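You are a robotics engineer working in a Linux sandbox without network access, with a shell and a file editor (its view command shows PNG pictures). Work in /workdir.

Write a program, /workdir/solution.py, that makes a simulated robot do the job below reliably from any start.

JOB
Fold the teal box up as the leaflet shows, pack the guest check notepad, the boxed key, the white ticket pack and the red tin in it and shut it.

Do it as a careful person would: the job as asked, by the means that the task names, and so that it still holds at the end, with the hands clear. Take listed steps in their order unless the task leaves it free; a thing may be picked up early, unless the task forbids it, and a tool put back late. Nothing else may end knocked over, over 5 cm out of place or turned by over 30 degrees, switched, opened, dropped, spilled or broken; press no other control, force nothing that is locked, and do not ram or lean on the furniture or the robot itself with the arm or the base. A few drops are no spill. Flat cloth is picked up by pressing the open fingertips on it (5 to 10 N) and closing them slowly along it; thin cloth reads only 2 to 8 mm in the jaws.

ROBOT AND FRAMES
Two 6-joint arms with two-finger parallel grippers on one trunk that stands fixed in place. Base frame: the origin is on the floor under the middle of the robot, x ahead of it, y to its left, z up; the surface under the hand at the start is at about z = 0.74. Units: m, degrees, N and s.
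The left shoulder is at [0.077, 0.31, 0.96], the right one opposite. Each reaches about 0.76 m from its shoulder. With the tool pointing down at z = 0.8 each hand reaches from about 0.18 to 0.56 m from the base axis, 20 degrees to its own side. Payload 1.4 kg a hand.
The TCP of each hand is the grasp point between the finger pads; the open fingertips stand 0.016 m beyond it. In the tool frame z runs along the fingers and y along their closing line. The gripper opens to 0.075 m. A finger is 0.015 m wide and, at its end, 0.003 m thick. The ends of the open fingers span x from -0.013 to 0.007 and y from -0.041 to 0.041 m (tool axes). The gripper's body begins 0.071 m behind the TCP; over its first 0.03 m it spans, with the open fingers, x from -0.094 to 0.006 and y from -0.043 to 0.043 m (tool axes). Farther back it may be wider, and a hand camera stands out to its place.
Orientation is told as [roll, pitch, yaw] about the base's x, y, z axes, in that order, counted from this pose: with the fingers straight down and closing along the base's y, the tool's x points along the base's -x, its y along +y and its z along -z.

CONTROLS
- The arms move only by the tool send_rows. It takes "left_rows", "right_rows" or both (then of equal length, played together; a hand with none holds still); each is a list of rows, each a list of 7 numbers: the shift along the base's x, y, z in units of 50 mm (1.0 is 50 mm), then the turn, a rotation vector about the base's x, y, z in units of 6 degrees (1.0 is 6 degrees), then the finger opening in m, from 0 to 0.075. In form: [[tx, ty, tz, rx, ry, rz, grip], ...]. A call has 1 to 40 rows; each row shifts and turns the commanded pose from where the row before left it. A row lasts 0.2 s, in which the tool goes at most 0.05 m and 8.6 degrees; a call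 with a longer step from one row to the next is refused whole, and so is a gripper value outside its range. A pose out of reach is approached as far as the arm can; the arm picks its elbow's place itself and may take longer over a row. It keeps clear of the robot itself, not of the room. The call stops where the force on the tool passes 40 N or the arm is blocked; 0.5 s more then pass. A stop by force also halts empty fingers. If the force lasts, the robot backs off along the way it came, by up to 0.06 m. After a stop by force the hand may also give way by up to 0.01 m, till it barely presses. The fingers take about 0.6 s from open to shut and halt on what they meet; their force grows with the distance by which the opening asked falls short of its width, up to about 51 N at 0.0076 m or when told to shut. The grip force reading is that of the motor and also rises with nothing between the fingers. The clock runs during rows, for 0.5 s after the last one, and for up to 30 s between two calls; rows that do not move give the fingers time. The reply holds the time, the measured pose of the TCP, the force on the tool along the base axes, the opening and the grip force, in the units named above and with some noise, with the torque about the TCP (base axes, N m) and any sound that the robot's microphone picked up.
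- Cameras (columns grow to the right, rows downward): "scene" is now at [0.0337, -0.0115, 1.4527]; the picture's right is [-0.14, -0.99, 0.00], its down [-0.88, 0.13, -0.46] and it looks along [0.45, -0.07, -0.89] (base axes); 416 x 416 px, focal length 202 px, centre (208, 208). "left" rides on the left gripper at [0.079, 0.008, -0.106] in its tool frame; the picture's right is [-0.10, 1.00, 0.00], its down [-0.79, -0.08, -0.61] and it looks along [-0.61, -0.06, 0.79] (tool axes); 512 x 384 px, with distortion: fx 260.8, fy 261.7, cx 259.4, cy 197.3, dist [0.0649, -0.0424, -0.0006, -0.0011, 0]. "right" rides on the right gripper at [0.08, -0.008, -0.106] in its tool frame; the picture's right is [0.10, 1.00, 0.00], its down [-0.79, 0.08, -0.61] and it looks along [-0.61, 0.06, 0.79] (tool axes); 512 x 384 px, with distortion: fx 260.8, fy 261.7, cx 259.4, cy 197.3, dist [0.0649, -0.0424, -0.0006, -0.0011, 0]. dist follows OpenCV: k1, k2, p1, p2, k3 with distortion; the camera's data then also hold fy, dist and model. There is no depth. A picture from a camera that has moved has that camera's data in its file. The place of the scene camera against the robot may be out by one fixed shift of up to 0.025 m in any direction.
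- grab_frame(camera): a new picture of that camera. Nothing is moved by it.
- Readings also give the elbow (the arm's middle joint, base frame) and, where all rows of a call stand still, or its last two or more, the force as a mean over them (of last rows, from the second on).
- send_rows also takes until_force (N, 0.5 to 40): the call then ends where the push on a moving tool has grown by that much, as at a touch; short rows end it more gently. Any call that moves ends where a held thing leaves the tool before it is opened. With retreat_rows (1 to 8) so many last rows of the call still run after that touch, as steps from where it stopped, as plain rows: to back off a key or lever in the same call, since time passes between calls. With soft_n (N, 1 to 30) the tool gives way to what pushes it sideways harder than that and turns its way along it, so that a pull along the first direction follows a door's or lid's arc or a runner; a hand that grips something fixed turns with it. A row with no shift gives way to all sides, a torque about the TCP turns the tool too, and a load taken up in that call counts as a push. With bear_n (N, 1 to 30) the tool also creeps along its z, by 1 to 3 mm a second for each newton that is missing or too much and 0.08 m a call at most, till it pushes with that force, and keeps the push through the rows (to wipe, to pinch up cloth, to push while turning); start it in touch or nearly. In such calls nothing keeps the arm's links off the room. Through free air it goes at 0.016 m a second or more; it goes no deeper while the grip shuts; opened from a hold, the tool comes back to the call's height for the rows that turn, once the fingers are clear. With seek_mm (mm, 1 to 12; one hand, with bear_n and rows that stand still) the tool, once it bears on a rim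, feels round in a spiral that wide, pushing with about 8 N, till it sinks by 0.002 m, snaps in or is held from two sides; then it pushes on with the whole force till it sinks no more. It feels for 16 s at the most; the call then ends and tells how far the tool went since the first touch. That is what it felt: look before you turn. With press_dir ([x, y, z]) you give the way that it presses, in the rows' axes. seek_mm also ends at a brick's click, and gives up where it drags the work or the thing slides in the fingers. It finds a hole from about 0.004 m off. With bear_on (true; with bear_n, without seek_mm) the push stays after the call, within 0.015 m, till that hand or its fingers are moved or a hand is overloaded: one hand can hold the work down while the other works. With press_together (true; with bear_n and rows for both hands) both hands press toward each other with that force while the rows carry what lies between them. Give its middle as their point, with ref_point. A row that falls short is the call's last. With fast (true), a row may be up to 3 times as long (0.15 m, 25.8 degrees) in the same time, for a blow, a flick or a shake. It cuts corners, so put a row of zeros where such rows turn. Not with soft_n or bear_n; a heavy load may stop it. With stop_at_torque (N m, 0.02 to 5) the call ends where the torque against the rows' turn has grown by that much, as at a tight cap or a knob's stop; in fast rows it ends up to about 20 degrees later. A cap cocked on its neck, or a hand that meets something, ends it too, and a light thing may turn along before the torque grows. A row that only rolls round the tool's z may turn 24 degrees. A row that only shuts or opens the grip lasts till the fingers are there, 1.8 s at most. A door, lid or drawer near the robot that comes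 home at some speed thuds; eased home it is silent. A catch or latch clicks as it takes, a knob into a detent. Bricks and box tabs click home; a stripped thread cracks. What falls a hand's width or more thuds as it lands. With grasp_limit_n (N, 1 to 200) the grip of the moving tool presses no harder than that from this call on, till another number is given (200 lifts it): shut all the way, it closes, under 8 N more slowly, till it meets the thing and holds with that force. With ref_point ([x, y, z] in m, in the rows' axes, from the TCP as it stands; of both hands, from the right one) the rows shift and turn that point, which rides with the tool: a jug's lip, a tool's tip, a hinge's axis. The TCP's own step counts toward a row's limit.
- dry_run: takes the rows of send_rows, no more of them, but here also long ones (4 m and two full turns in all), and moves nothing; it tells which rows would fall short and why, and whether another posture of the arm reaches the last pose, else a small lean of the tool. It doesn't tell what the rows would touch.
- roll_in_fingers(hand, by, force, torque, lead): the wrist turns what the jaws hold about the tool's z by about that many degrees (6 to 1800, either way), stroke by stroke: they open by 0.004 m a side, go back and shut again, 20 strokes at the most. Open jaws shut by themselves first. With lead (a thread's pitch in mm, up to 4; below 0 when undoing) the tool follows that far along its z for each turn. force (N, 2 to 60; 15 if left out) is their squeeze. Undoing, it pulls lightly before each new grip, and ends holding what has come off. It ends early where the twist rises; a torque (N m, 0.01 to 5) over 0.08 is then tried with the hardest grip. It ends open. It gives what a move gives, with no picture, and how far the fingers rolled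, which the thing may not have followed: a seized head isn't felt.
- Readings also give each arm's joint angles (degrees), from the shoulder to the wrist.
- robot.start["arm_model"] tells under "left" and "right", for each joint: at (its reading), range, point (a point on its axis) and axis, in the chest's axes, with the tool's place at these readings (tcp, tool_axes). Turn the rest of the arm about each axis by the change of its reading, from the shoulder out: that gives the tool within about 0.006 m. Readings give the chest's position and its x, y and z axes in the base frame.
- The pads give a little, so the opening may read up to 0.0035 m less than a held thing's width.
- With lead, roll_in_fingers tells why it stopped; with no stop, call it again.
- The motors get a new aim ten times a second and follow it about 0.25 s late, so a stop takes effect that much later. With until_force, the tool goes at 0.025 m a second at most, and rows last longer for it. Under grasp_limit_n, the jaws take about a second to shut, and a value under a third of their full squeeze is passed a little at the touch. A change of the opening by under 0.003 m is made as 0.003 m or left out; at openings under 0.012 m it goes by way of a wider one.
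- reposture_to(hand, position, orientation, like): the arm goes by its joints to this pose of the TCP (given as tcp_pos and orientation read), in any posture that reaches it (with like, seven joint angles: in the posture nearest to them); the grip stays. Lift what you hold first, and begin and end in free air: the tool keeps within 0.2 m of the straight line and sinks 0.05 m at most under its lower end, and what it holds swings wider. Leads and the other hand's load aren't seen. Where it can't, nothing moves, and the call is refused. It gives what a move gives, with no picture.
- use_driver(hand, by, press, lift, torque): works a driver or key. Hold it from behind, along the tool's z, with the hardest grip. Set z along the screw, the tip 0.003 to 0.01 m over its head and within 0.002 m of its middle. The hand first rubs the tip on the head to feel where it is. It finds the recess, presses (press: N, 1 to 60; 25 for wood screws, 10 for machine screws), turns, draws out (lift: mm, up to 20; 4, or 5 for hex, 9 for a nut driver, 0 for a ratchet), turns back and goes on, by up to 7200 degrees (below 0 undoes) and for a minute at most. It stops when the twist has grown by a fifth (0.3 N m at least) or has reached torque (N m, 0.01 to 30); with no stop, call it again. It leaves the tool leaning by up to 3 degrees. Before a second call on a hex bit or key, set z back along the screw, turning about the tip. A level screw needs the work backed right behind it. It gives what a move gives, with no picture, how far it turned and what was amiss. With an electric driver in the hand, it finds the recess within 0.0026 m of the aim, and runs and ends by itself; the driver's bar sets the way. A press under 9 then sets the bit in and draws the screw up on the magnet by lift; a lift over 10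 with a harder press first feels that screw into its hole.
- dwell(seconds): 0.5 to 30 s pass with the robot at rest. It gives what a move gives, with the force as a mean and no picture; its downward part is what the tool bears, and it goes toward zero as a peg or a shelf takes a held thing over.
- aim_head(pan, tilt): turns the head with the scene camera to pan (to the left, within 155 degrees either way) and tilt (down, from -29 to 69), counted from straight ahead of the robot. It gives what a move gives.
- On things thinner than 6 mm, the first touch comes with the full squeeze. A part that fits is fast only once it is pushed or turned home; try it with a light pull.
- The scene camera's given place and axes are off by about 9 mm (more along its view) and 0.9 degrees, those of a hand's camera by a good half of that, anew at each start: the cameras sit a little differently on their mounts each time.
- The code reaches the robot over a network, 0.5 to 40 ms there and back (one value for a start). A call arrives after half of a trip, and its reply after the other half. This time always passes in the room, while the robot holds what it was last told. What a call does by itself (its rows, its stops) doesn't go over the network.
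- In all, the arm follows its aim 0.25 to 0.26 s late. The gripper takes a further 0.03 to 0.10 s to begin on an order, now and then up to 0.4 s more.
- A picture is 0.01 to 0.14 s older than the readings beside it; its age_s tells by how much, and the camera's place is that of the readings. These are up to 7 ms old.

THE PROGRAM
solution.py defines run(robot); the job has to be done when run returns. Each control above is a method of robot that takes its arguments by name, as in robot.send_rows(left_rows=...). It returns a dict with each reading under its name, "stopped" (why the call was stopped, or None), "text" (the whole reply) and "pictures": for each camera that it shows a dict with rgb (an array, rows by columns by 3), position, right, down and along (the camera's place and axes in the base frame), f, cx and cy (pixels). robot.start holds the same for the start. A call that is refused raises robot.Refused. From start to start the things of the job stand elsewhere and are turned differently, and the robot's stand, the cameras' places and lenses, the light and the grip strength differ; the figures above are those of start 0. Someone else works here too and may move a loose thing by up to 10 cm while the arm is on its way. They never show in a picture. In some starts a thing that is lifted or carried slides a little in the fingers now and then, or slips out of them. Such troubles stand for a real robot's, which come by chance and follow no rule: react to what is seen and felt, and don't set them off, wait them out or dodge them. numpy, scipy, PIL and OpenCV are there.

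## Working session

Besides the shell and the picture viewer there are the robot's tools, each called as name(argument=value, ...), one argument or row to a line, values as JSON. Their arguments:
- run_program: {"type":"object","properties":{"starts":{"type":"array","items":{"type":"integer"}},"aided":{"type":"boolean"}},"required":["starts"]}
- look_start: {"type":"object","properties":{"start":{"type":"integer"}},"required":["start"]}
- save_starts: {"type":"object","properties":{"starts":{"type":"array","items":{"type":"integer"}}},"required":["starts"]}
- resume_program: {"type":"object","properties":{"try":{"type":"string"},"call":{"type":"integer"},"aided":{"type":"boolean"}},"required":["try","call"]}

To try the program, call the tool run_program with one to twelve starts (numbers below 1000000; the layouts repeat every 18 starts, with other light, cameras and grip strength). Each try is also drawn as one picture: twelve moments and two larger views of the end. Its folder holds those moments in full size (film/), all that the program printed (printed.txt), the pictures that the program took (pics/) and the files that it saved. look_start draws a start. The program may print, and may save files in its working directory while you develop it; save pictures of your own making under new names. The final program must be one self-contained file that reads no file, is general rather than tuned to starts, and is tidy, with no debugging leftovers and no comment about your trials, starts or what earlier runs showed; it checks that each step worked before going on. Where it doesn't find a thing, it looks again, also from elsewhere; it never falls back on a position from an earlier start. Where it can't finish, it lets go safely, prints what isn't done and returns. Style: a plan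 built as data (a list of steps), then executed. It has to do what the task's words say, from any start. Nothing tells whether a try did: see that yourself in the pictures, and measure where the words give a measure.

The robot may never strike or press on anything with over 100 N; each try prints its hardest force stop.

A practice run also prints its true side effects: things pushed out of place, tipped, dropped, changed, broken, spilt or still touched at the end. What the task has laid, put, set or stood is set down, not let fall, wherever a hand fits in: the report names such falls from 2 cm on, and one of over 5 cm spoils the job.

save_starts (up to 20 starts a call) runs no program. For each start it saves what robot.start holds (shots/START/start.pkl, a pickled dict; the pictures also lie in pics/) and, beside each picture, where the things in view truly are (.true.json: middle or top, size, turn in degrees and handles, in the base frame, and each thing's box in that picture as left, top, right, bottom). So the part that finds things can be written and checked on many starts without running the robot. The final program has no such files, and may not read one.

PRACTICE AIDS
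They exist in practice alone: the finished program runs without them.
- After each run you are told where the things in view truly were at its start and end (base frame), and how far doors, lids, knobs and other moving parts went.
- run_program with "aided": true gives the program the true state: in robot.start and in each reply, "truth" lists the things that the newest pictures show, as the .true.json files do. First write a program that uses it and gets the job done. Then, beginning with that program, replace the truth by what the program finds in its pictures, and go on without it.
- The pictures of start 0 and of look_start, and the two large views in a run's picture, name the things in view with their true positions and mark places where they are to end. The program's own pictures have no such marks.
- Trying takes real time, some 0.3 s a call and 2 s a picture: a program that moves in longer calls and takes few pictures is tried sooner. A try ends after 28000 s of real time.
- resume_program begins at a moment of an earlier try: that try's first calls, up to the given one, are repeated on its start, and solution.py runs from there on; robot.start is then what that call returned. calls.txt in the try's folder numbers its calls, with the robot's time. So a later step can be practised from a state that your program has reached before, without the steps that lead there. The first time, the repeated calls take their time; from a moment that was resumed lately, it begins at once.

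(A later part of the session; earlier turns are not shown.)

```bash
cd /workdir; cat src/pack.py src/shut.py
```

```text
# Where the things go: two on the floor of the box, the small ones on top of them.
SLOTS = {NOTEPAD: (0, .033, CARD), KEY: (0, -.025, CARD), TICKETS: (0, -.025, CARD + THICK), TIN: (0, .033, CARD + THICK)}


def top_points(name):
    length, width = SIZES[name]
    return block(np.linspace(-.5, .5, int(length / .01) + 2) * length, np.linspace(-.5, .5, 4) * width, (THICK,))


def inside(box, T):
    x, y, _ = apply(inv(box.T), T[:3, 3])
    return box.angles['front'] > 80 and abs(x) < HX and abs(y) < HY


def stowed(box, name, T):
    """Whether a thing lies in the tray and leaves room for the wings and the flap."""
    x, y, _ = apply(inv(box.T) @ T, top_points(name)).T
    return inside(box, T) and abs(x).max() < .092 and -.061 < y.min() and y.max() < HY + .004


def search(job, name, view, middle, span):
    """The best match for a thing near a point, on the table and in the tray, and its score."""
    table, mat, box = job.rig.table, job.mats[view.camera], job.box

    def in_tray(points):
        return (abs(apply(inv(box.T), points)[..., :2]) < (HX - .012, HY - .012)).all(-1) & (box.angles['front'] > 80)

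    def off_table(points):
        return 9 * ((table.inset(points) < -.005) | (points[..., 0] > .78) | in_tray(points)) + .4 * table.read(table.clutter, points)

    finds = [find_thing(view, mat, box, name, np.array([*middle[:2], TABLE]), span, off_table)]
    if box.angles['front'] > 80:
        finds.append(find_thing(view, mat, box, name, box.T[:3, 3] + SLOTS[name][2] * EZ, HX, lambda points: 9 * ~in_tray(points) - .25))
    note('spot', job, name, view, finds)
    return max(finds, key=lambda find: find[1])


def spot(job, name, hand):
    """Looks for a thing from the hand over it. Notes where it is, and tells whether it was seen."""
    T, score = search(job, name, job.rig.look(hand), job.things[name][:3, 3], .12)
    if score > .7:
        job.things[name] = T
    return score > .7


def overviews(rig):
    """Pictures of the whole table: from the head, then from the hands."""
    for pan, tilt in HEAD_POSES:
        rig.aim_head(pan, tilt)
        yield rig.look('scene')
    for hand, y in (('left', .15), ('right', -.2)):
        for x, lean in ((.36, 0), (.46, 25)):
            rig.travel({hand: frame(leaning(hand, (x, y), lean, 0, 0), (x, y, 1.0))}, grip={hand: OPEN}, rest=2)
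            yield rig.look(hand)
        rig.park(hand)


def locate(job, name):
    """Finds a thing anywhere on the table, looking from one place after the other till it is sure."""
    job.rig.park(*HANDS)
    finds = []
    for view in overviews(job.rig):
        finds.append(search(job, name, view, (.48, -.08), .42))
        if finds[-1][1] > 1.05:
            break
    job.rig.park(*HANDS)
    job.rig.aim_head(*HEAD_POSES[0])
    T, score = max(finds, key=lambda find: find[1])
    if score < .8:
        raise Failed(f'the {name} was not found')
    job.things[name] = T


def grip_ways(name, hand):
    """The ways to take a thing across its width, in its own frame."""
    spare = max(SIZES[name][0] / 2 - .022, 0)
    for slant, along, spin in itertools.product(range(-30, 31, 10), {0, -spare / 2, spare / 2}, range(0, 360, 30 if name == TIN else 180)):
        G = tip_pose(rot(EZ, spin) @ rot(EY, -slant) @ DOWN, [along, 0, .002 + .007 * np.sin(np.radians(abs(slant)))])
        yield Way(slant, hand, [G, shifted(G, .06 * EZ)], abs(slant) / 5 + 200 * abs(along))


def drag_ways(job, name, shift):
    """The ways to hook the shut fingers over a thing's far edge, or to set them on its top, and draw it along."""
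    start, points = job.things[name], around(job, name)
    half = np.min(np.array(SIZES[name]) / 2 / (abs(unit(shift) @ start[:3, :2]) + 1e-6))
    for hand, beyond, lean, spin in itertools.product(HANDS, (.006, -.004, -.012), (10, 30, 42, 49, 55), (90, -90, 0)):
        point = start[:3, 3] - unit(shift) * ((SIZES[name][0] / 2 if name == TIN else half) + beyond) + (THICK - .004 * (beyond > 0)) * EZ
        T = tip_pose(leaning(hand, point, lean, 0, spin), point)
        poses = [T, shifted(T, .04 * EZ), shifted(T, shift)]
        yield Way(None, hand, poses, lean / 20 - 400 * beyond, clear_of(points, poses, 0))


def around(job, name):
    """Points of the box and of the other things."""
    return np.vstack([rim_points(job.box, above=.008)] + [apply(T, top_points(n)) for n, T in job.things.items() if n != name])


def open_spots(job, name, box_places, margin):
    """Places on the table for a thing that keep off the other things and off the box at all these places."""
    table = job.rig.table
    spots = np.array([level(x, y, yaw) for x in np.arange(table.front + .04, .62, .025)
                      for y in np.arange(-.16, table.left - .03, .025) for yaw in range(0, 360, 30)])
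    points = apply_all(spots, top_points(name))
    taken = table.distance([job.box.at(T).corners(n) for T in box_places for n in NAMES] + [footprint(n, T) for n, T in job.things.items() if n != name])
    return spots[(table.read(taken, points).min(1) > margin) & (table.inset(points).min(1) > .015) & (table.clearance(points).min(1) > .02)]


def off_lid(job, place, way):
    """By how many millimetres more than it must the hand keeps off the raised lid on its way down to a thing."""
    lid = rim_points(job.box, ('lid', 'flap', 'wing-', 'wing+'), .06)
    return clear_of(lid, [shifted(place @ way.poses[0], z * EZ) for z in (0, .03, .06)], OPEN) - 10


def plan_carry(job, name, goals, worths):
    """The best way to carry a thing to one of the goals, and that goal; or None."""
    start, points, width = job.things[name], around(job, name), SIZES[name][1]
    options = []
    for way in (way for hand in HANDS for way in grip_ways(name, hand) if len(goals)):
        first = job.merit(way, start[None])[0]
        room = min(clear_of(points, start @ way.poses, opening(name)), off_lid(job, start, way)) if first > -50 else -1
        if room > 0:
            merits = np.minimum(job.merit(way, goals), min(first, room + 5)) + worths
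            options += [(merits[k], way, goals[k]) for k in np.argsort(-merits)[:6] if merits[k] > -50]
    for merit, way, goal in sorted(options, key=lambda option: -option[0]):
        if clear_of(points, [shifted(goal @ way.poses[0], z * EZ) for z in (0, .03, .06)], width + .006) > -4 and off_lid(job, goal, way) > 0:
            note('carry', job, name, merit, way, goal)
            return way, goal


def opening(name):
    return min(SIZES[name][1] + .024, OPEN)


def fly(job, hand, T, **options):
    """Takes a hand to a pose, as low as the box lets it."""
    rims = rim_points(job.box)
    track = np.array(job.rig.route(hand, T, TABLE + .07))[:, :2, 3]
    near = np.linalg.norm(rims[:, None, :2] - track, axis=2).min(1) < .13
    job.rig.travel({hand: T}, height=rims[near, 2].max(initial=TABLE + .025) + .05, rest=2, **options)


def approach(job, name, hand, T, gap):
    """Brings the hand over a thing and looks again. Gives how the thing lies against where it was thought to lie, or None
    if it has gone. Where the head has twice seen it and the hand twice has not, the head is believed."""
    rig, before = job.rig, job.things[name]
    rig.park(*(other for other in HANDS if other != hand))
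    fly(job, hand, T, grip={hand: gap})
    if not spot(job, name, hand):
        again = np.linalg.norm(job.missed.get(name, np.inf) - before[:3, 3]) < .015
        job.missed[name] = before[:3, 3]
        return (np.zeros(3), 0) if again else None
    change, job.things[name] = inv(before) @ job.things[name], before
    turn = 0 if name == TIN else (yaw_of(change) + 90) % 180 - 90
    if np.linalg.norm(change[:2, 3]) < .04 and abs(turn) < 15:
        return change[:3, 3], turn


def lower(job, hand, T, beyond):
    job.rig.move({hand: [shifted(T, .015 * EZ)]}, step=.025)
    job.rig.move({hand: [shifted(T, -beyond * EZ)]}, step=.006, rest=2)


def set_down(job, name, way, goal):
    rig, hand = job.rig, way.hand
    fly(job, hand, goal @ way.poses[1])
    if inside(job.box, goal):
        slot = inv(job.box.T) @ goal
        job.observe(hand)
        goal = job.box.T @ slot
        if rig.room(hand, goal @ way.poses).min() < 0:
            raise Failed('the box is no longer within reach')
        fly(job, hand, goal @ way.poses[1])
    if rig.gap(hand) < SIZES[name][1] - .006:
        return False
    T = goal @ way.poses[0]
    lower(job, hand, T, .006)
    rig.move({}, grip={hand: min(rig.gap(hand) + .009, OPEN)}, rest=1)
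    job.things[name] = goal
    rig.move({hand: [shifted(T, z * EZ) for z in (.02, .09)]}, step=.03, rest=2)
    return spot(job, name, hand)


def carry(job, name, way, goal):
    """Picks a thing up and sets it down at the goal. Tells whether it is known where the thing lies afterwards."""
    rig, hand, width = job.rig, way.hand, SIZES[name][1]
    seen = approach(job, name, hand, job.things[name] @ way.poses[1], opening(name))
    if seen is None:
        return False
    (shift, turn), ahead = seen, unit(way.poses[0][:3, 0] * (1, 1, 0))
    doubtful = np.clip(np.dot(shift, ahead), *np.array([-.001, .001]) * abs(way.how))
    start = job.things[name] = job.things[name] @ frame(rot(EZ, turn), shift - doubtful * ahead)
    T = start @ way.poses[0]
    rig.move({hand: [shifted(T, .05 * EZ)]})
    lower(job, hand, T, .002)
    rig.move({}, grip={hand: 0}, grasp_limit_n=25, rest=2)
    if abs(rig.gap(hand) - width + .001) > .005:
        rig.move({}, grip={hand: opening(name)}, rest=1)
        return False
    try:
        return set_down(job, name, way, goal)
    except Failed:
        if abs(rig.gap(hand) - width + .001) < .005:
            set_down(job, name, way, start)
        raise


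def drag(job, name):
    """Draws a thing that no hand can grip to where one can."""
    rig, table, start = job.rig, job.rig.table, job.things[name]
    taken = table.distance([job.box.corners(n) for n in NAMES] + [footprint(n, T) for n, T in job.things.items() if n != name])
    goals = np.array([shifted(start, [*polar(far, bearing), 0]) for far in (.03, .06, .09, .12, .16) for bearing in range(0, 360, 15)])
    swept = np.concatenate([apply_all(start + share * (goals - start), top_points(name)) for share in (.33, .66, 1)], axis=1)
    room = np.minimum(table.read(taken, swept).min(1), table.clearance(swept[:, -len(top_points(name)):]).min(1))
    worths = np.max([job.merit(way, goals) for hand in HANDS for way in grip_ways(name, hand)], 0) + 300 * np.minimum(room, .025)
    worths -= 20 * np.linalg.norm((goals - start)[:, :2, 3], axis=1) + 100 * (table.inset(goals[:, :3, 3]) < .04)
    shift = (goals[worths.argmax()] - start)[:3, 3]
    way = job.best(drag_ways(job, name, shift), f'the {name}')
    seen = approach(job, name, way.hand, way.poses[1], .03)
    if seen is not None:
        T = shifted(way.poses[0], start[:3, :3] @ seen[0] / 2)
        rig.move({}, grip={way.hand: 0}, grasp_limit_n=25)
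        lower(job, way.hand, T, .002)
        path = [shifted(T, share * (shift + .01 * unit(shift))) for share in np.linspace(0, 1, 6)]
        rig.move({way.hand: [loaded(way.hand, P, 2 * unit(shift) - 5 * EZ) for P in path]}, step=.012, rest=2)
        rig.move({way.hand: [shifted(rig.pose(way.hand), z * EZ - .004 * unit(shift)) for z in (.005, .07)]})
    return False


def shift_thing(job, name, *choices):
    """Carries a thing to the first choice of (goals, their worths) that can be reached, or else draws it nearer."""
    plan = next(filter(None, (plan_carry(job, name, *choice()) for choice in choices)), None)
    if not (carry(job, name, *plan) if plan else drag(job, name)):
        locate(job, name)


def clear_away(job, box_places):
    """Sets aside the things that lie on the box or too near it at any of these places."""
    table = job.rig.table
    swept = table.distance([job.box.at(T).corners(n) for T in box_places for n in NAMES])

    def in_the_way(name):
        return name in job.loose_things() and table.read(swept, apply(job.things[name], top_points(name))).min() < .004

    def aside():
        spots = open_spots(job, name, [job.box.T, *box_places], .018)
        effort = 10 * np.linalg.norm((spots - job.things[name])[:, :2, 3], axis=1) + 50 * np.maximum(spots[:, 0, 3] - .46, 0)
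        return spots, 60 * np.minimum(table.read(swept, spots[:, :3, 3]), .12) - effort

    for name in filter(in_the_way, SLOTS):
        locate(job, name)
        for _ in range(4):
            if in_the_way(name):
                shift_thing(job, name, aside)
        job.rig.park(*HANDS)
        job.observe()


def slots(box, name):
    return np.array([box.T @ frame(rot(EZ, turn), SLOTS[name]) for turn in range(0, 360, 30 if name == TIN else 180)])


def pack_ways(box, name):
    return [Way(way, 'right', slot @ way.poses, way.cost) for slot in slots(box, name) for way in grip_ways(name, 'right') if way.cost < 3]


def pack(job, name):
    """Puts a thing in the box, by way of a place between the arms if the hand that reaches it does not reach the box."""
    def home():
        return slots(job.box, name), 0

    def between():
        spots = open_spots(job, name, [job.box.T], .035)
        spots = spots[spots[:, 1, 3] < .13]
        tall = rim_points(job.box, above=.03)
        apart = np.linalg.norm(spots[:, None, :2, 3] - tall[:, :2], axis=2).min(1)
        onward = np.full(len(spots), -99.0)
        for way in {way.how for way in pack_ways(job.box, name) if job.merit(way)[0] > 0}:
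            merits = job.merit(way, spots)
            for k in np.flatnonzero((merits > np.maximum(onward, -50)) & (apart < .14)):
                merits[k] -= 100 * (off_lid(job, spots[k], way) < 8)
            onward = np.maximum(onward, merits)
        return spots, onward + 100 * np.minimum(apart, .15)

    job.rig.park(*HANDS)
    job.observe()
    lay_ready(job)
    locate(job, name)
    for _ in range(8):
        if stowed(job.box, name, job.things[name]):
            return
        shift_thing(job, name, home, between)
    raise Failed(f'the {name} did not get into the box')


LID = LID_END - LID_Y
SHUT = {'back': 89, 'lid': 91, 'flap': 88}
HALF, TUCKED = 57, 117
PUSHED = {'back': 88, 'lid': HALF}

# How the lid may stand once it has been pushed at and let go.
AJAR = {'back': 84, 'lid': 60, 'flap': 53}, {'back': 70, 'lid': 50}, {'back': 53, 'lid': 50}, {'back': 50, 'lid': 30}, {'back': 42, 'lid': 5}


def on_lid(lid, radius, down=0.0, flap=90, back=90):
    """(outward, up) from the front wall's crease: a spot on the lid's outside, or so far down the flap's."""
    way = 180 - back - lid
    place = np.array([-2 * HY, 0]) + polar(LID_Y - HY, 180 - back) + polar(radius, way)
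    return place + (polar(down, way - flap) + polar(CARD / 2, way - flap + 90) if down else polar(CARD / 2, way + 90))


def push_path(s, box, scoop):
    """One finger goes behind the lid's end and pushes it up and over, till the flap nears the front wall."""
    def behind(back, lid, off=0.0):
        lean = np.interp(back + lid, (25, 95, 150), (scoop, 10, 5))
        slope = min(180 - back - lid, 90 + lean)
        return s.pose(lean, on_lid(lid, LID, back=back) - polar(.02, slope) + polar(off, slope + 90), -OPEN / 2)

    start = box.angles['back'], box.angles['lid']
    upright = 88, max(start[1], 8)
    states = np.vstack([np.linspace(start, upright, 5), np.linspace(upright, (90, HALF), 4)[1:]])
    return [behind(*start, .018) @ frame(None, -back * EZ) for back in (.075, 0)] + [behind(*state) for state in states]


def pinching(lid, radius, flap, down):
    """The two fingertips' places: one on the lid, the other on the flap."""
    return np.array([on_lid(lid, radius), on_lid(lid, LID, down, flap)])


def tuck_tips(box, bend=TUCKED):
    """Ways for the fingertips: the outer one bends the flap in, both lead it behind the front wall, and the outer one lets go."""
    start = on_lid(HALF, .122)
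    bending = [(HALF, .122, 10, .036)] * int(box.angles['flap'] < 45) + [(HALF, .119, 45, .036), (HALF, .116, 65, .037), (HALF, .113, 85, .037)]
    bending += [(HALF, .11, 102, .036)] + [(HALF, .108, bend, .035)] * 2
    leading = [(65, .108, bend, .033), (72, .107, bend, .028), (78, .106, bend - 7, .02)]
    return ([np.array([start, start + polar(OPEN, 5)])] + [pinching(*state) for state in bending], [pinching(*state) for state in leading],
            [np.array([on_lid(80, .106), outer]) for outer in ((.003, .068), (.02, .086))])


def shut_ways(box):
    for slant, flip in itertools.product((0, 15, -15, 25, -25, 32), (1, -1)):
        s = Stance(box, 'front', 0, slant, flip)
        tuck = [s.pose(*s.spanning(*tips)[:2]) for way in tuck_tips(box) for tips in way]
        for scoop in (30, 20):
            yield Way((s, scoop), 'right', push_path(s, box, scoop) + tuck, abs(slant) / 5 + (30 - scoop) / 5)


def brace_ways(box):
    """The left hand's fingertips behind the back wall, so that the box cannot give way."""
    for lean, flip in itertools.product((45, 50, 53, 38), (1, -1)):
        point = apply(box.T, [0, HY + .001 + .006 * np.cos(np.radians(lean)), .04])
        T = tip_pose(box.T[:3, :3] @ rot(EX, -lean) @ axes(-EZ, flip * EY), point)
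        poses = [shifted(T, box.T[:3, :3] @ [0, .035, .015]), T]
        yield Way(poses, 'left', poses, abs(lean - 50) / 10 + (flip < 0))


def lay_ready(job):
    """Lays the box where it can be both packed and shut."""
    arrange(job, pack_ways(job.box, KEY), shut_ways(job.box), brace_ways(job.box))


def push_lid(job):
    """Ends with a fingertip on the lid, which stands two thirds shut. Gives the hand's stance."""
    rig = job.rig
    s, scoop = job.choose(shut_ways(job.box), 'the lid')
    rig.travel({'right': push_path(s, job.box, scoop)[0]}, grip={'right': OPEN}, height=TABLE + .25, rest=2)
    job.observe('right')
    if job.box.angles['lid'] < 10:
        job.box = gauged(job.views, job.box, 'back', np.arange(10, 56, 2), -3)
    s.anchor(job.box)
    path, before = push_path(s, job.box, scoop), {name: job.box.angles[name] for name in PUSHED}
    job.expect(PUSHED, before, *AJAR[2:])
    job.right(path, step=.015, rest=2)
    trace(job, s, 'pushed', True)
    job.observe('right')
    job.expect({}, before, *AJAR)
    if job.box.angles['back'] < 75:
        raise Failed('the lid did not come up with the finger')
    s.anchor(job.box)
    return s


def follow(job, s, way, lag):
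    """Takes the fingertips along a way, making up for what the flap's spring holds the soft arm back. Gives that lag."""
    for a, b in zip(way, way[1:]):
        spans = [s.spanning(*tips) for tips in np.linspace(a, b, 4)[1:]]
        job.right([s.pose(lean, place + lag) for lean, place, _ in spans], [gap for _, _, gap in spans], rest=1, grasp_limit_n=200)
        miss = b[1] - s.tip(job.rig, job.rig.gap('right') / 2)
        trace(job, s, f'tuck {(1000 * miss).round()} {(1000 * lag).round()}', True)
        lag = np.clip(lag + .8 * miss, (-.016, -.006), .004)
    return lag


def tuck(job, s):
    """Gets the flap behind the front wall. If its edge lands on the wall, it is lifted and bent farther."""
    bending, leading, leaving = tuck_tips(job.box)
    lag = follow(job, s, bending, np.zeros(2))
    for bend in (TUCKED + 6, TUCKED + 12, None):
        lag = follow(job, s, bending[-1:] + leading, lag)
        if s.tip(job.rig, job.rig.gap('right') / 2)[1] < leading[-1][1, 1] + .007 or not bend:
            break
        last = leading[-1]
        bending, leading, _ = tuck_tips(job.box, bend)
        lag = follow(job, s, [last] + bending[-2:], lag)
    spans = [s.spanning(*tips) for tips in leaving]
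    job.right([s.pose(lean, place) for lean, place, _ in spans], [gap for _, _, gap in spans], step=.006, rest=1)
    trace(job, s, 'left', True)


def shut(job):
    """Pushes the lid over, tucks its flap in behind the front wall and lowers it."""
    rig = job.rig
    rig.park(*HANDS)
    job.observe()
    if job.box.angles['lid'] > 82:
        return
    lay_ready(job)
    s = push_lid(job)
    away, behind = job.choose(brace_ways(job.box), 'the back wall')
    rig.travel({'left': away}, grip={'left': .06}, height=TABLE + .08)
    rig.move({'left': [behind]}, step=.015, rest=1)
    job.expect(AJAR[0], *AJAR[1:], {**AJAR[0], 'flap': 25}, SHUT)
    tuck(job, s)
    lowering = [s.pose(12, on_lid(lid, .106), -rig.gap('right') / 2) for lid in (84, 91)]
    job.right(lowering, step=.005, rest=2)
    rig.call('dwell', seconds=15)
    trace(job, s, 'lowered', True)
    job.right([shifted(lowering[-1], up * EZ) for up in (.01, .09)], step=.01, rest=2)
    rig.move({'left': [away]})
    rig.park('left')
    rig.call('dwell', seconds=10)
    job.observe('right')
    rig.park('right')
    if job.box.angles['lid'] < 82:
        raise Failed('the lid did not stay shut')
```

```bash
cd /workdir; cat src/plan.py src/dev.py
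```

```text
def survey(job):
    """Calibrates on the flat box and maps the table."""
    job.box, views = calibrate(job.rig)
    job.mats = {camera: mat_colour(views[camera], job.box) for camera in views}
    job.rig.table = Table(views['scene'][-1], job.mats['scene'], job.box, {})


def find_things(job):
    """Finds the things, and maps the table again without them."""
    rig = job.rig
    for name in SLOTS:
        locate(job, name)
    rig.park(*HANDS)
    rig.aim_head(*HEAD_POSES[0])
    rig.table = Table(rig.look('scene'), job.mats['scene'], job.box, job.things)


def let_go(job):
    """Opens the hands where they are, draws them back from the work and parks them."""
    rig = job.rig
    for hand in ('right', 'left'):
        if rig.pose(hand)[2, 3] < TABLE + .17:
            rig.move({hand: [rig.pose(hand)]}, grip={hand: min(rig.gap(hand) + .02, OPEN)}, rest=2)
            back = rig.pose(hand) @ frame(None, -.03 * EZ)
            rig.move({hand: [back, shifted(back, .04 * EZ)]}, step=.02)
        try:
            rig.park(hand)
        except Failed:
            rig.call('reposture_to', hand=hand, position=rig.park_pose(hand)[:3, 3].tolist(), orientation=[0, 0, 30 * SIDE[hand]])
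            rig.aim[hand] = rig.read_pose(hand)


PLAN = [('find the box', survey, ()),
        ('find the things', find_things, ()),
        ('fold up one side', fold_side, (1,)),
        ('turn the box so that its lid is on the left', turn_lid_left, ()),
        ('fold up the other side', fold_side, (2,)),
        ('loosen the inner wall', loosen_inner_wall, ()),
        ('turn in the ears', fold_ears, ()),
        ('fold up the front wall and roll the inner wall over the ears', fold_front, ()),
        ('fold up the first wing', fold_panel, ('wing-',)),
        ('fold up the second wing', fold_panel, ('wing+',)),
        ('fold up the flap', fold_panel, ('flap',)),
        ('fold up the back wall', fold_back, ()),
        *((f'pack the {name}', pack, (name,)) for name in SLOTS),
        ('shut the lid', shut, ())]
ATTEMPTS = 4


def carry_out(job, step, arguments):
    """Does a step. After a failure the hands let go, the box is looked at anew and the step is tried again."""
    for attempt in range(ATTEMPTS):
        try:
            if attempt:
                let_go(job)
            if attempt and job.mats:
                job.observe()
            return step(job, *arguments)
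        except Failed as failure:
            note('failed', job, failure)
            if attempt == ATTEMPTS - 1:
                raise


def run(robot):
    job = Job(robot)
    for k, (_, step, arguments) in enumerate(PLAN):
        try:
            carry_out(job, step, arguments)
        except Failed as failure:
            print(f'Stopped: {failure}. Not done: ' + '; '.join(what for what, _, _ in PLAN[k:]) + '.')
            with contextlib.suppress(Failed):
                let_go(job)
            return
    print('The box is folded, packed and shut.')


import pickle, time, traceback, sys, copy, base64
LOG, TRUE, STATE = [], {}, dict(step=0, shift=np.eye(4), grip={})
OUT = open('dev.txt', 'w')
np.set_printoptions(precision=3, suppress=True, linewidth=200)
TN = {'front': 'front wall', 'top': 'wall top', 'inner': 'inner wall', 'back': 'back wall', 'lid': 'lid', 'flap': 'lid flap'}
for _n, _w in (('-', 'left'), ('+', 'right')):
    TN.update({'side' + _n: _w + ' side', 'wing' + _n: _w + ' lid wing', 'front ear' + _n: _w + ' front ear', 'back ear' + _n: _w + ' back ear'})
_call = Rig.call
LOOKING = True
JOB = None


def say(*a):
    print(f'#{len(LOG)}', *a, file=OUT, flush=True)


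def snapshot():
    job = JOB
    if LOG and job:
        rig = job.rig
        LOG[-1]['after'] = dict(bases=dict(rig.bases), offsets=dict(rig.offsets), mounts=dict(rig.mounts), aim=copy.deepcopy(rig.aim), grip={**rig.grip, **STATE['grip']}, true=dict(TRUE),
                                box=job.box and (job.box.T, dict(job.box.angles)), doubts=job.doubts, mats=job.mats, things=dict(job.things),
                                table=rig.table and dict(vars(rig.table)), head=rig.head, step=STATE['step'], shift=STATE['shift'])


def restore(job, a):
    rig = job.rig
    rig.offsets, rig.mounts, rig.aim, rig.grip, rig.head = a['offsets'], a['mounts'], dict(a['aim']), dict(a['grip']), a['head']
    rig.bases = a.get('bases', rig.bases)
    job.box, job.doubts, job.mats, job.things = a['box'] and Box(*a['box']), a['doubts'], a['mats'], dict(a['things'])
    if a['table']:
        rig.table = Table.__new__(Table)
        vars(rig.table).update(a['table'])
        rig.table.cells = grid(frame(None, Table.CORNER), *(np.arange(n) * Table.CELL for n in Table.SHAPE))
    TRUE.update(a['true'])
    STATE.update(step=a['step'], shift=a['shift'])


def _logged(self, control, **kw):
    snapshot()
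    try:
        r = _call(self, control, **kw)
    except Failed as e:
        say('  !! refused', str(e)[:250])
        raise
    for h in HANDS:
        if h + '_rows' in kw and control == 'send_rows':
            STATE['grip'][h] = kw[h + '_rows'][-1][6]
    rec = {k: v for k, v in r.items() if k not in ('pictures', 'truth', 'arm_model')}
    if control == 'grab_frame':
        for t in r.get('truth') or []:
            TRUE[t['name']] = t
        rec.update(pictures={kw['camera']: r['pictures'][kw['camera']]}, true=dict(TRUE))
    f, stack = sys._getframe(1), []
    while f and len(stack) < 8:
        stack.append(f.f_code.co_name)
        f = f.f_back
    rec.update(control=control, args=kw, bases=dict(self.bases), offsets=dict(self.offsets), mounts=dict(self.mounts), stack=stack)
    LOG.append(rec)
    if control == 'send_rows' and (r['stopped'] or 'out of reach' in r['text']):
        say('  ! stop', [s for s in stack if s not in ('send', 'move', 'right')][:3], (r['stopped'] or '')[:110], [l[:150] for l in r['text'].split('\n') if 'reach' in l or 'meet' in l])
    if r.get('heard'):
        say('  heard', r['heard'])
    return r


Rig.call = _logged


def true_box():
    b = TRUE.get('teal box')
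    return b and Box(frame(rot(EZ, b['yaw']), [*b['centre'][:2], TABLE]), {n: TRUE.get('teal box ' + t, {}).get('now', 0.0) for n, t in TN.items()})


def true_thing(name):
    t = TRUE.get(name)
    return t and frame(rot(EZ, t['yaw'] + 90 * (t['size'][1] > t['size'][0])), [*t['centre'][:2], t['centre'][2] - THICK / 2])


def where(T):
    return f'({T[0, 3]:.3f},{T[1, 3]:.3f},{yaw_of(T):.0f})'


def told(job, way):
    how = way.how.how if isinstance(way.how, Way) else way.how[0] if isinstance(way.how, tuple) else way.how
    text = f'{how.name} along {how.along:.3f} slant {how.slant} flip {how.flip}' if isinstance(how, Stance) else how if np.isscalar(how) else ''
    return f'{way.hand} {text} cost {way.cost:.1f} room {min(way.room, 99):.0f}'


def note(kind, job, *a):
    if kind == 'observe':
        cameras, fits, best = a
        box, t, text = fits[best][0], true_box(), ''
        if t:
            e = untwist(inv(STATE['shift'] @ t.T) @ box.T) * [1000, 1000, 1000, 57.3, 57.3, 57.3]
            text = f'err {e[[0, 1, 5]].round().astype(int)} '
        loose = set().union(*job.doubts)
        text += ' '.join(f'{n}:{job.box.angles[n]:.0f}>{box.angles[n]:.0f}' + (f'/{t.angles[n]:.0f}' if t else '') for n in box.angles
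                         if n in loose or abs((t or box).angles[n] - job.box.angles[n]) > 7)
        say('  see', *cameras, where(box.T), 'shares', [round(float(s), 2) for _, s in fits], [round(evidence(job.views, b)) for b, _ in fits] if len(fits) > 1 else '', text)
    elif kind == 'choose':
        say(' choose', a[0], a[1] and f'{told(job, a[1])} merit {job.merit(a[1])[0]:.1f}')
    elif kind == 'slide':
        say(' slide', told(job, a[0]), where(job.box.T), '->', where(a[1]))
    elif kind == 'arrange':
        now, worths, gains, places = a
        if not len(places):
            return say(' arrange: no places')
        say(' arrange', sys._getframe(2).f_code.co_name, where(job.box.T), f'worth {now[0]:.1f} best {worths.max():.1f}', where(places[gains.argmax()]), f'gain {gains.max():.1f}')
    elif kind == 'spot':
        name, view, finds = a
        t = true_thing(name)
        say('  spot', name, view.camera, *(f'{where(T)} {s:.2f}' for T, s in finds), '' if t is None or STATE['shift'] is None else f'true {where(STATE["shift"] @ t)} z {t[2, 3]:.3f}')
    elif kind == 'carry':
        say(' carry', a[0], told(job, a[2]), f'merit {a[1]:.1f}', where(job.things[a[0]]), '->', where(a[3]))
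    elif kind == 'nudge':
        say(' nudge', a[0], where(job.box.T))
    elif kind == 'failed':
        say('FAILED', a[0])
        print('failed', len(LOG), a[0])
    else:
        say(' ', kind, *a)


def trace(job, s, tag, look=False):
    rig = job.rig
    g = rig.gap('right')
    tips = np.r_[s.tip(rig, -g / 2), s.tip(rig, g / 2)] * 1000
    F = s.K[:3, :3].T @ rig.force('right')
    text = f"   {s.name} {tag} {tips.round().astype(int)} lean {s.lean(rig):.1f} gap {g * 1000:.1f} {rig.reply['right_grip_force']} F {F.round().astype(int)} {rig.torque('right') @ s.K[:3, 1]:.2f} "
    if look and LOOKING and TRUE:
        rig.call('grab_frame', camera='right')
        t = true_box()
        text += ' '.join(f'{n}:{a:.0f}' for n, a in t.angles.items() if abs(a - job.box.angles[n]) > 4) + ' ' + where(t.T if STATE['shift'] is None else STATE['shift'] @ t.T)
    say(text)


def steps(job, first=None, last=None):
    for k in range(STATE['step'] if first is None else first, len(PLAN) if last is None else last + 1):
        what, step, arguments = PLAN[k]
        STATE['step'] = k
        say(f'STEP {k} {what}', f"t={job.rig.reply['clock']:.0f}")
        carry_out(job, step, arguments)
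    print('done', len(LOG))


def main(job):
    steps(job)


def run(robot):
    global JOB
    job = JOB = Job(robot)
    if RESUME:
        import zlib
        r = pickle.loads(zlib.decompress(base64.b64decode(RESUME)))
        restore(job, r)
        LOG.extend({'control': 'none', 'text': ''} for _ in range(r['n']))
    try:
        main(job)
    except Failed as e:
        print('STOPPED in step', STATE['step'], e)
        say('STOPPED', e)
    except Exception:
        print(traceback.format_exc(limit=-3))
        say(traceback.format_exc())
    finally:
        snapshot()
        say('END', f"t={job.rig.reply['clock']:.0f}", job.rig.reply.get('stops so far'))
        pickle.dump(LOG, open('log.pkl', 'wb'))
```

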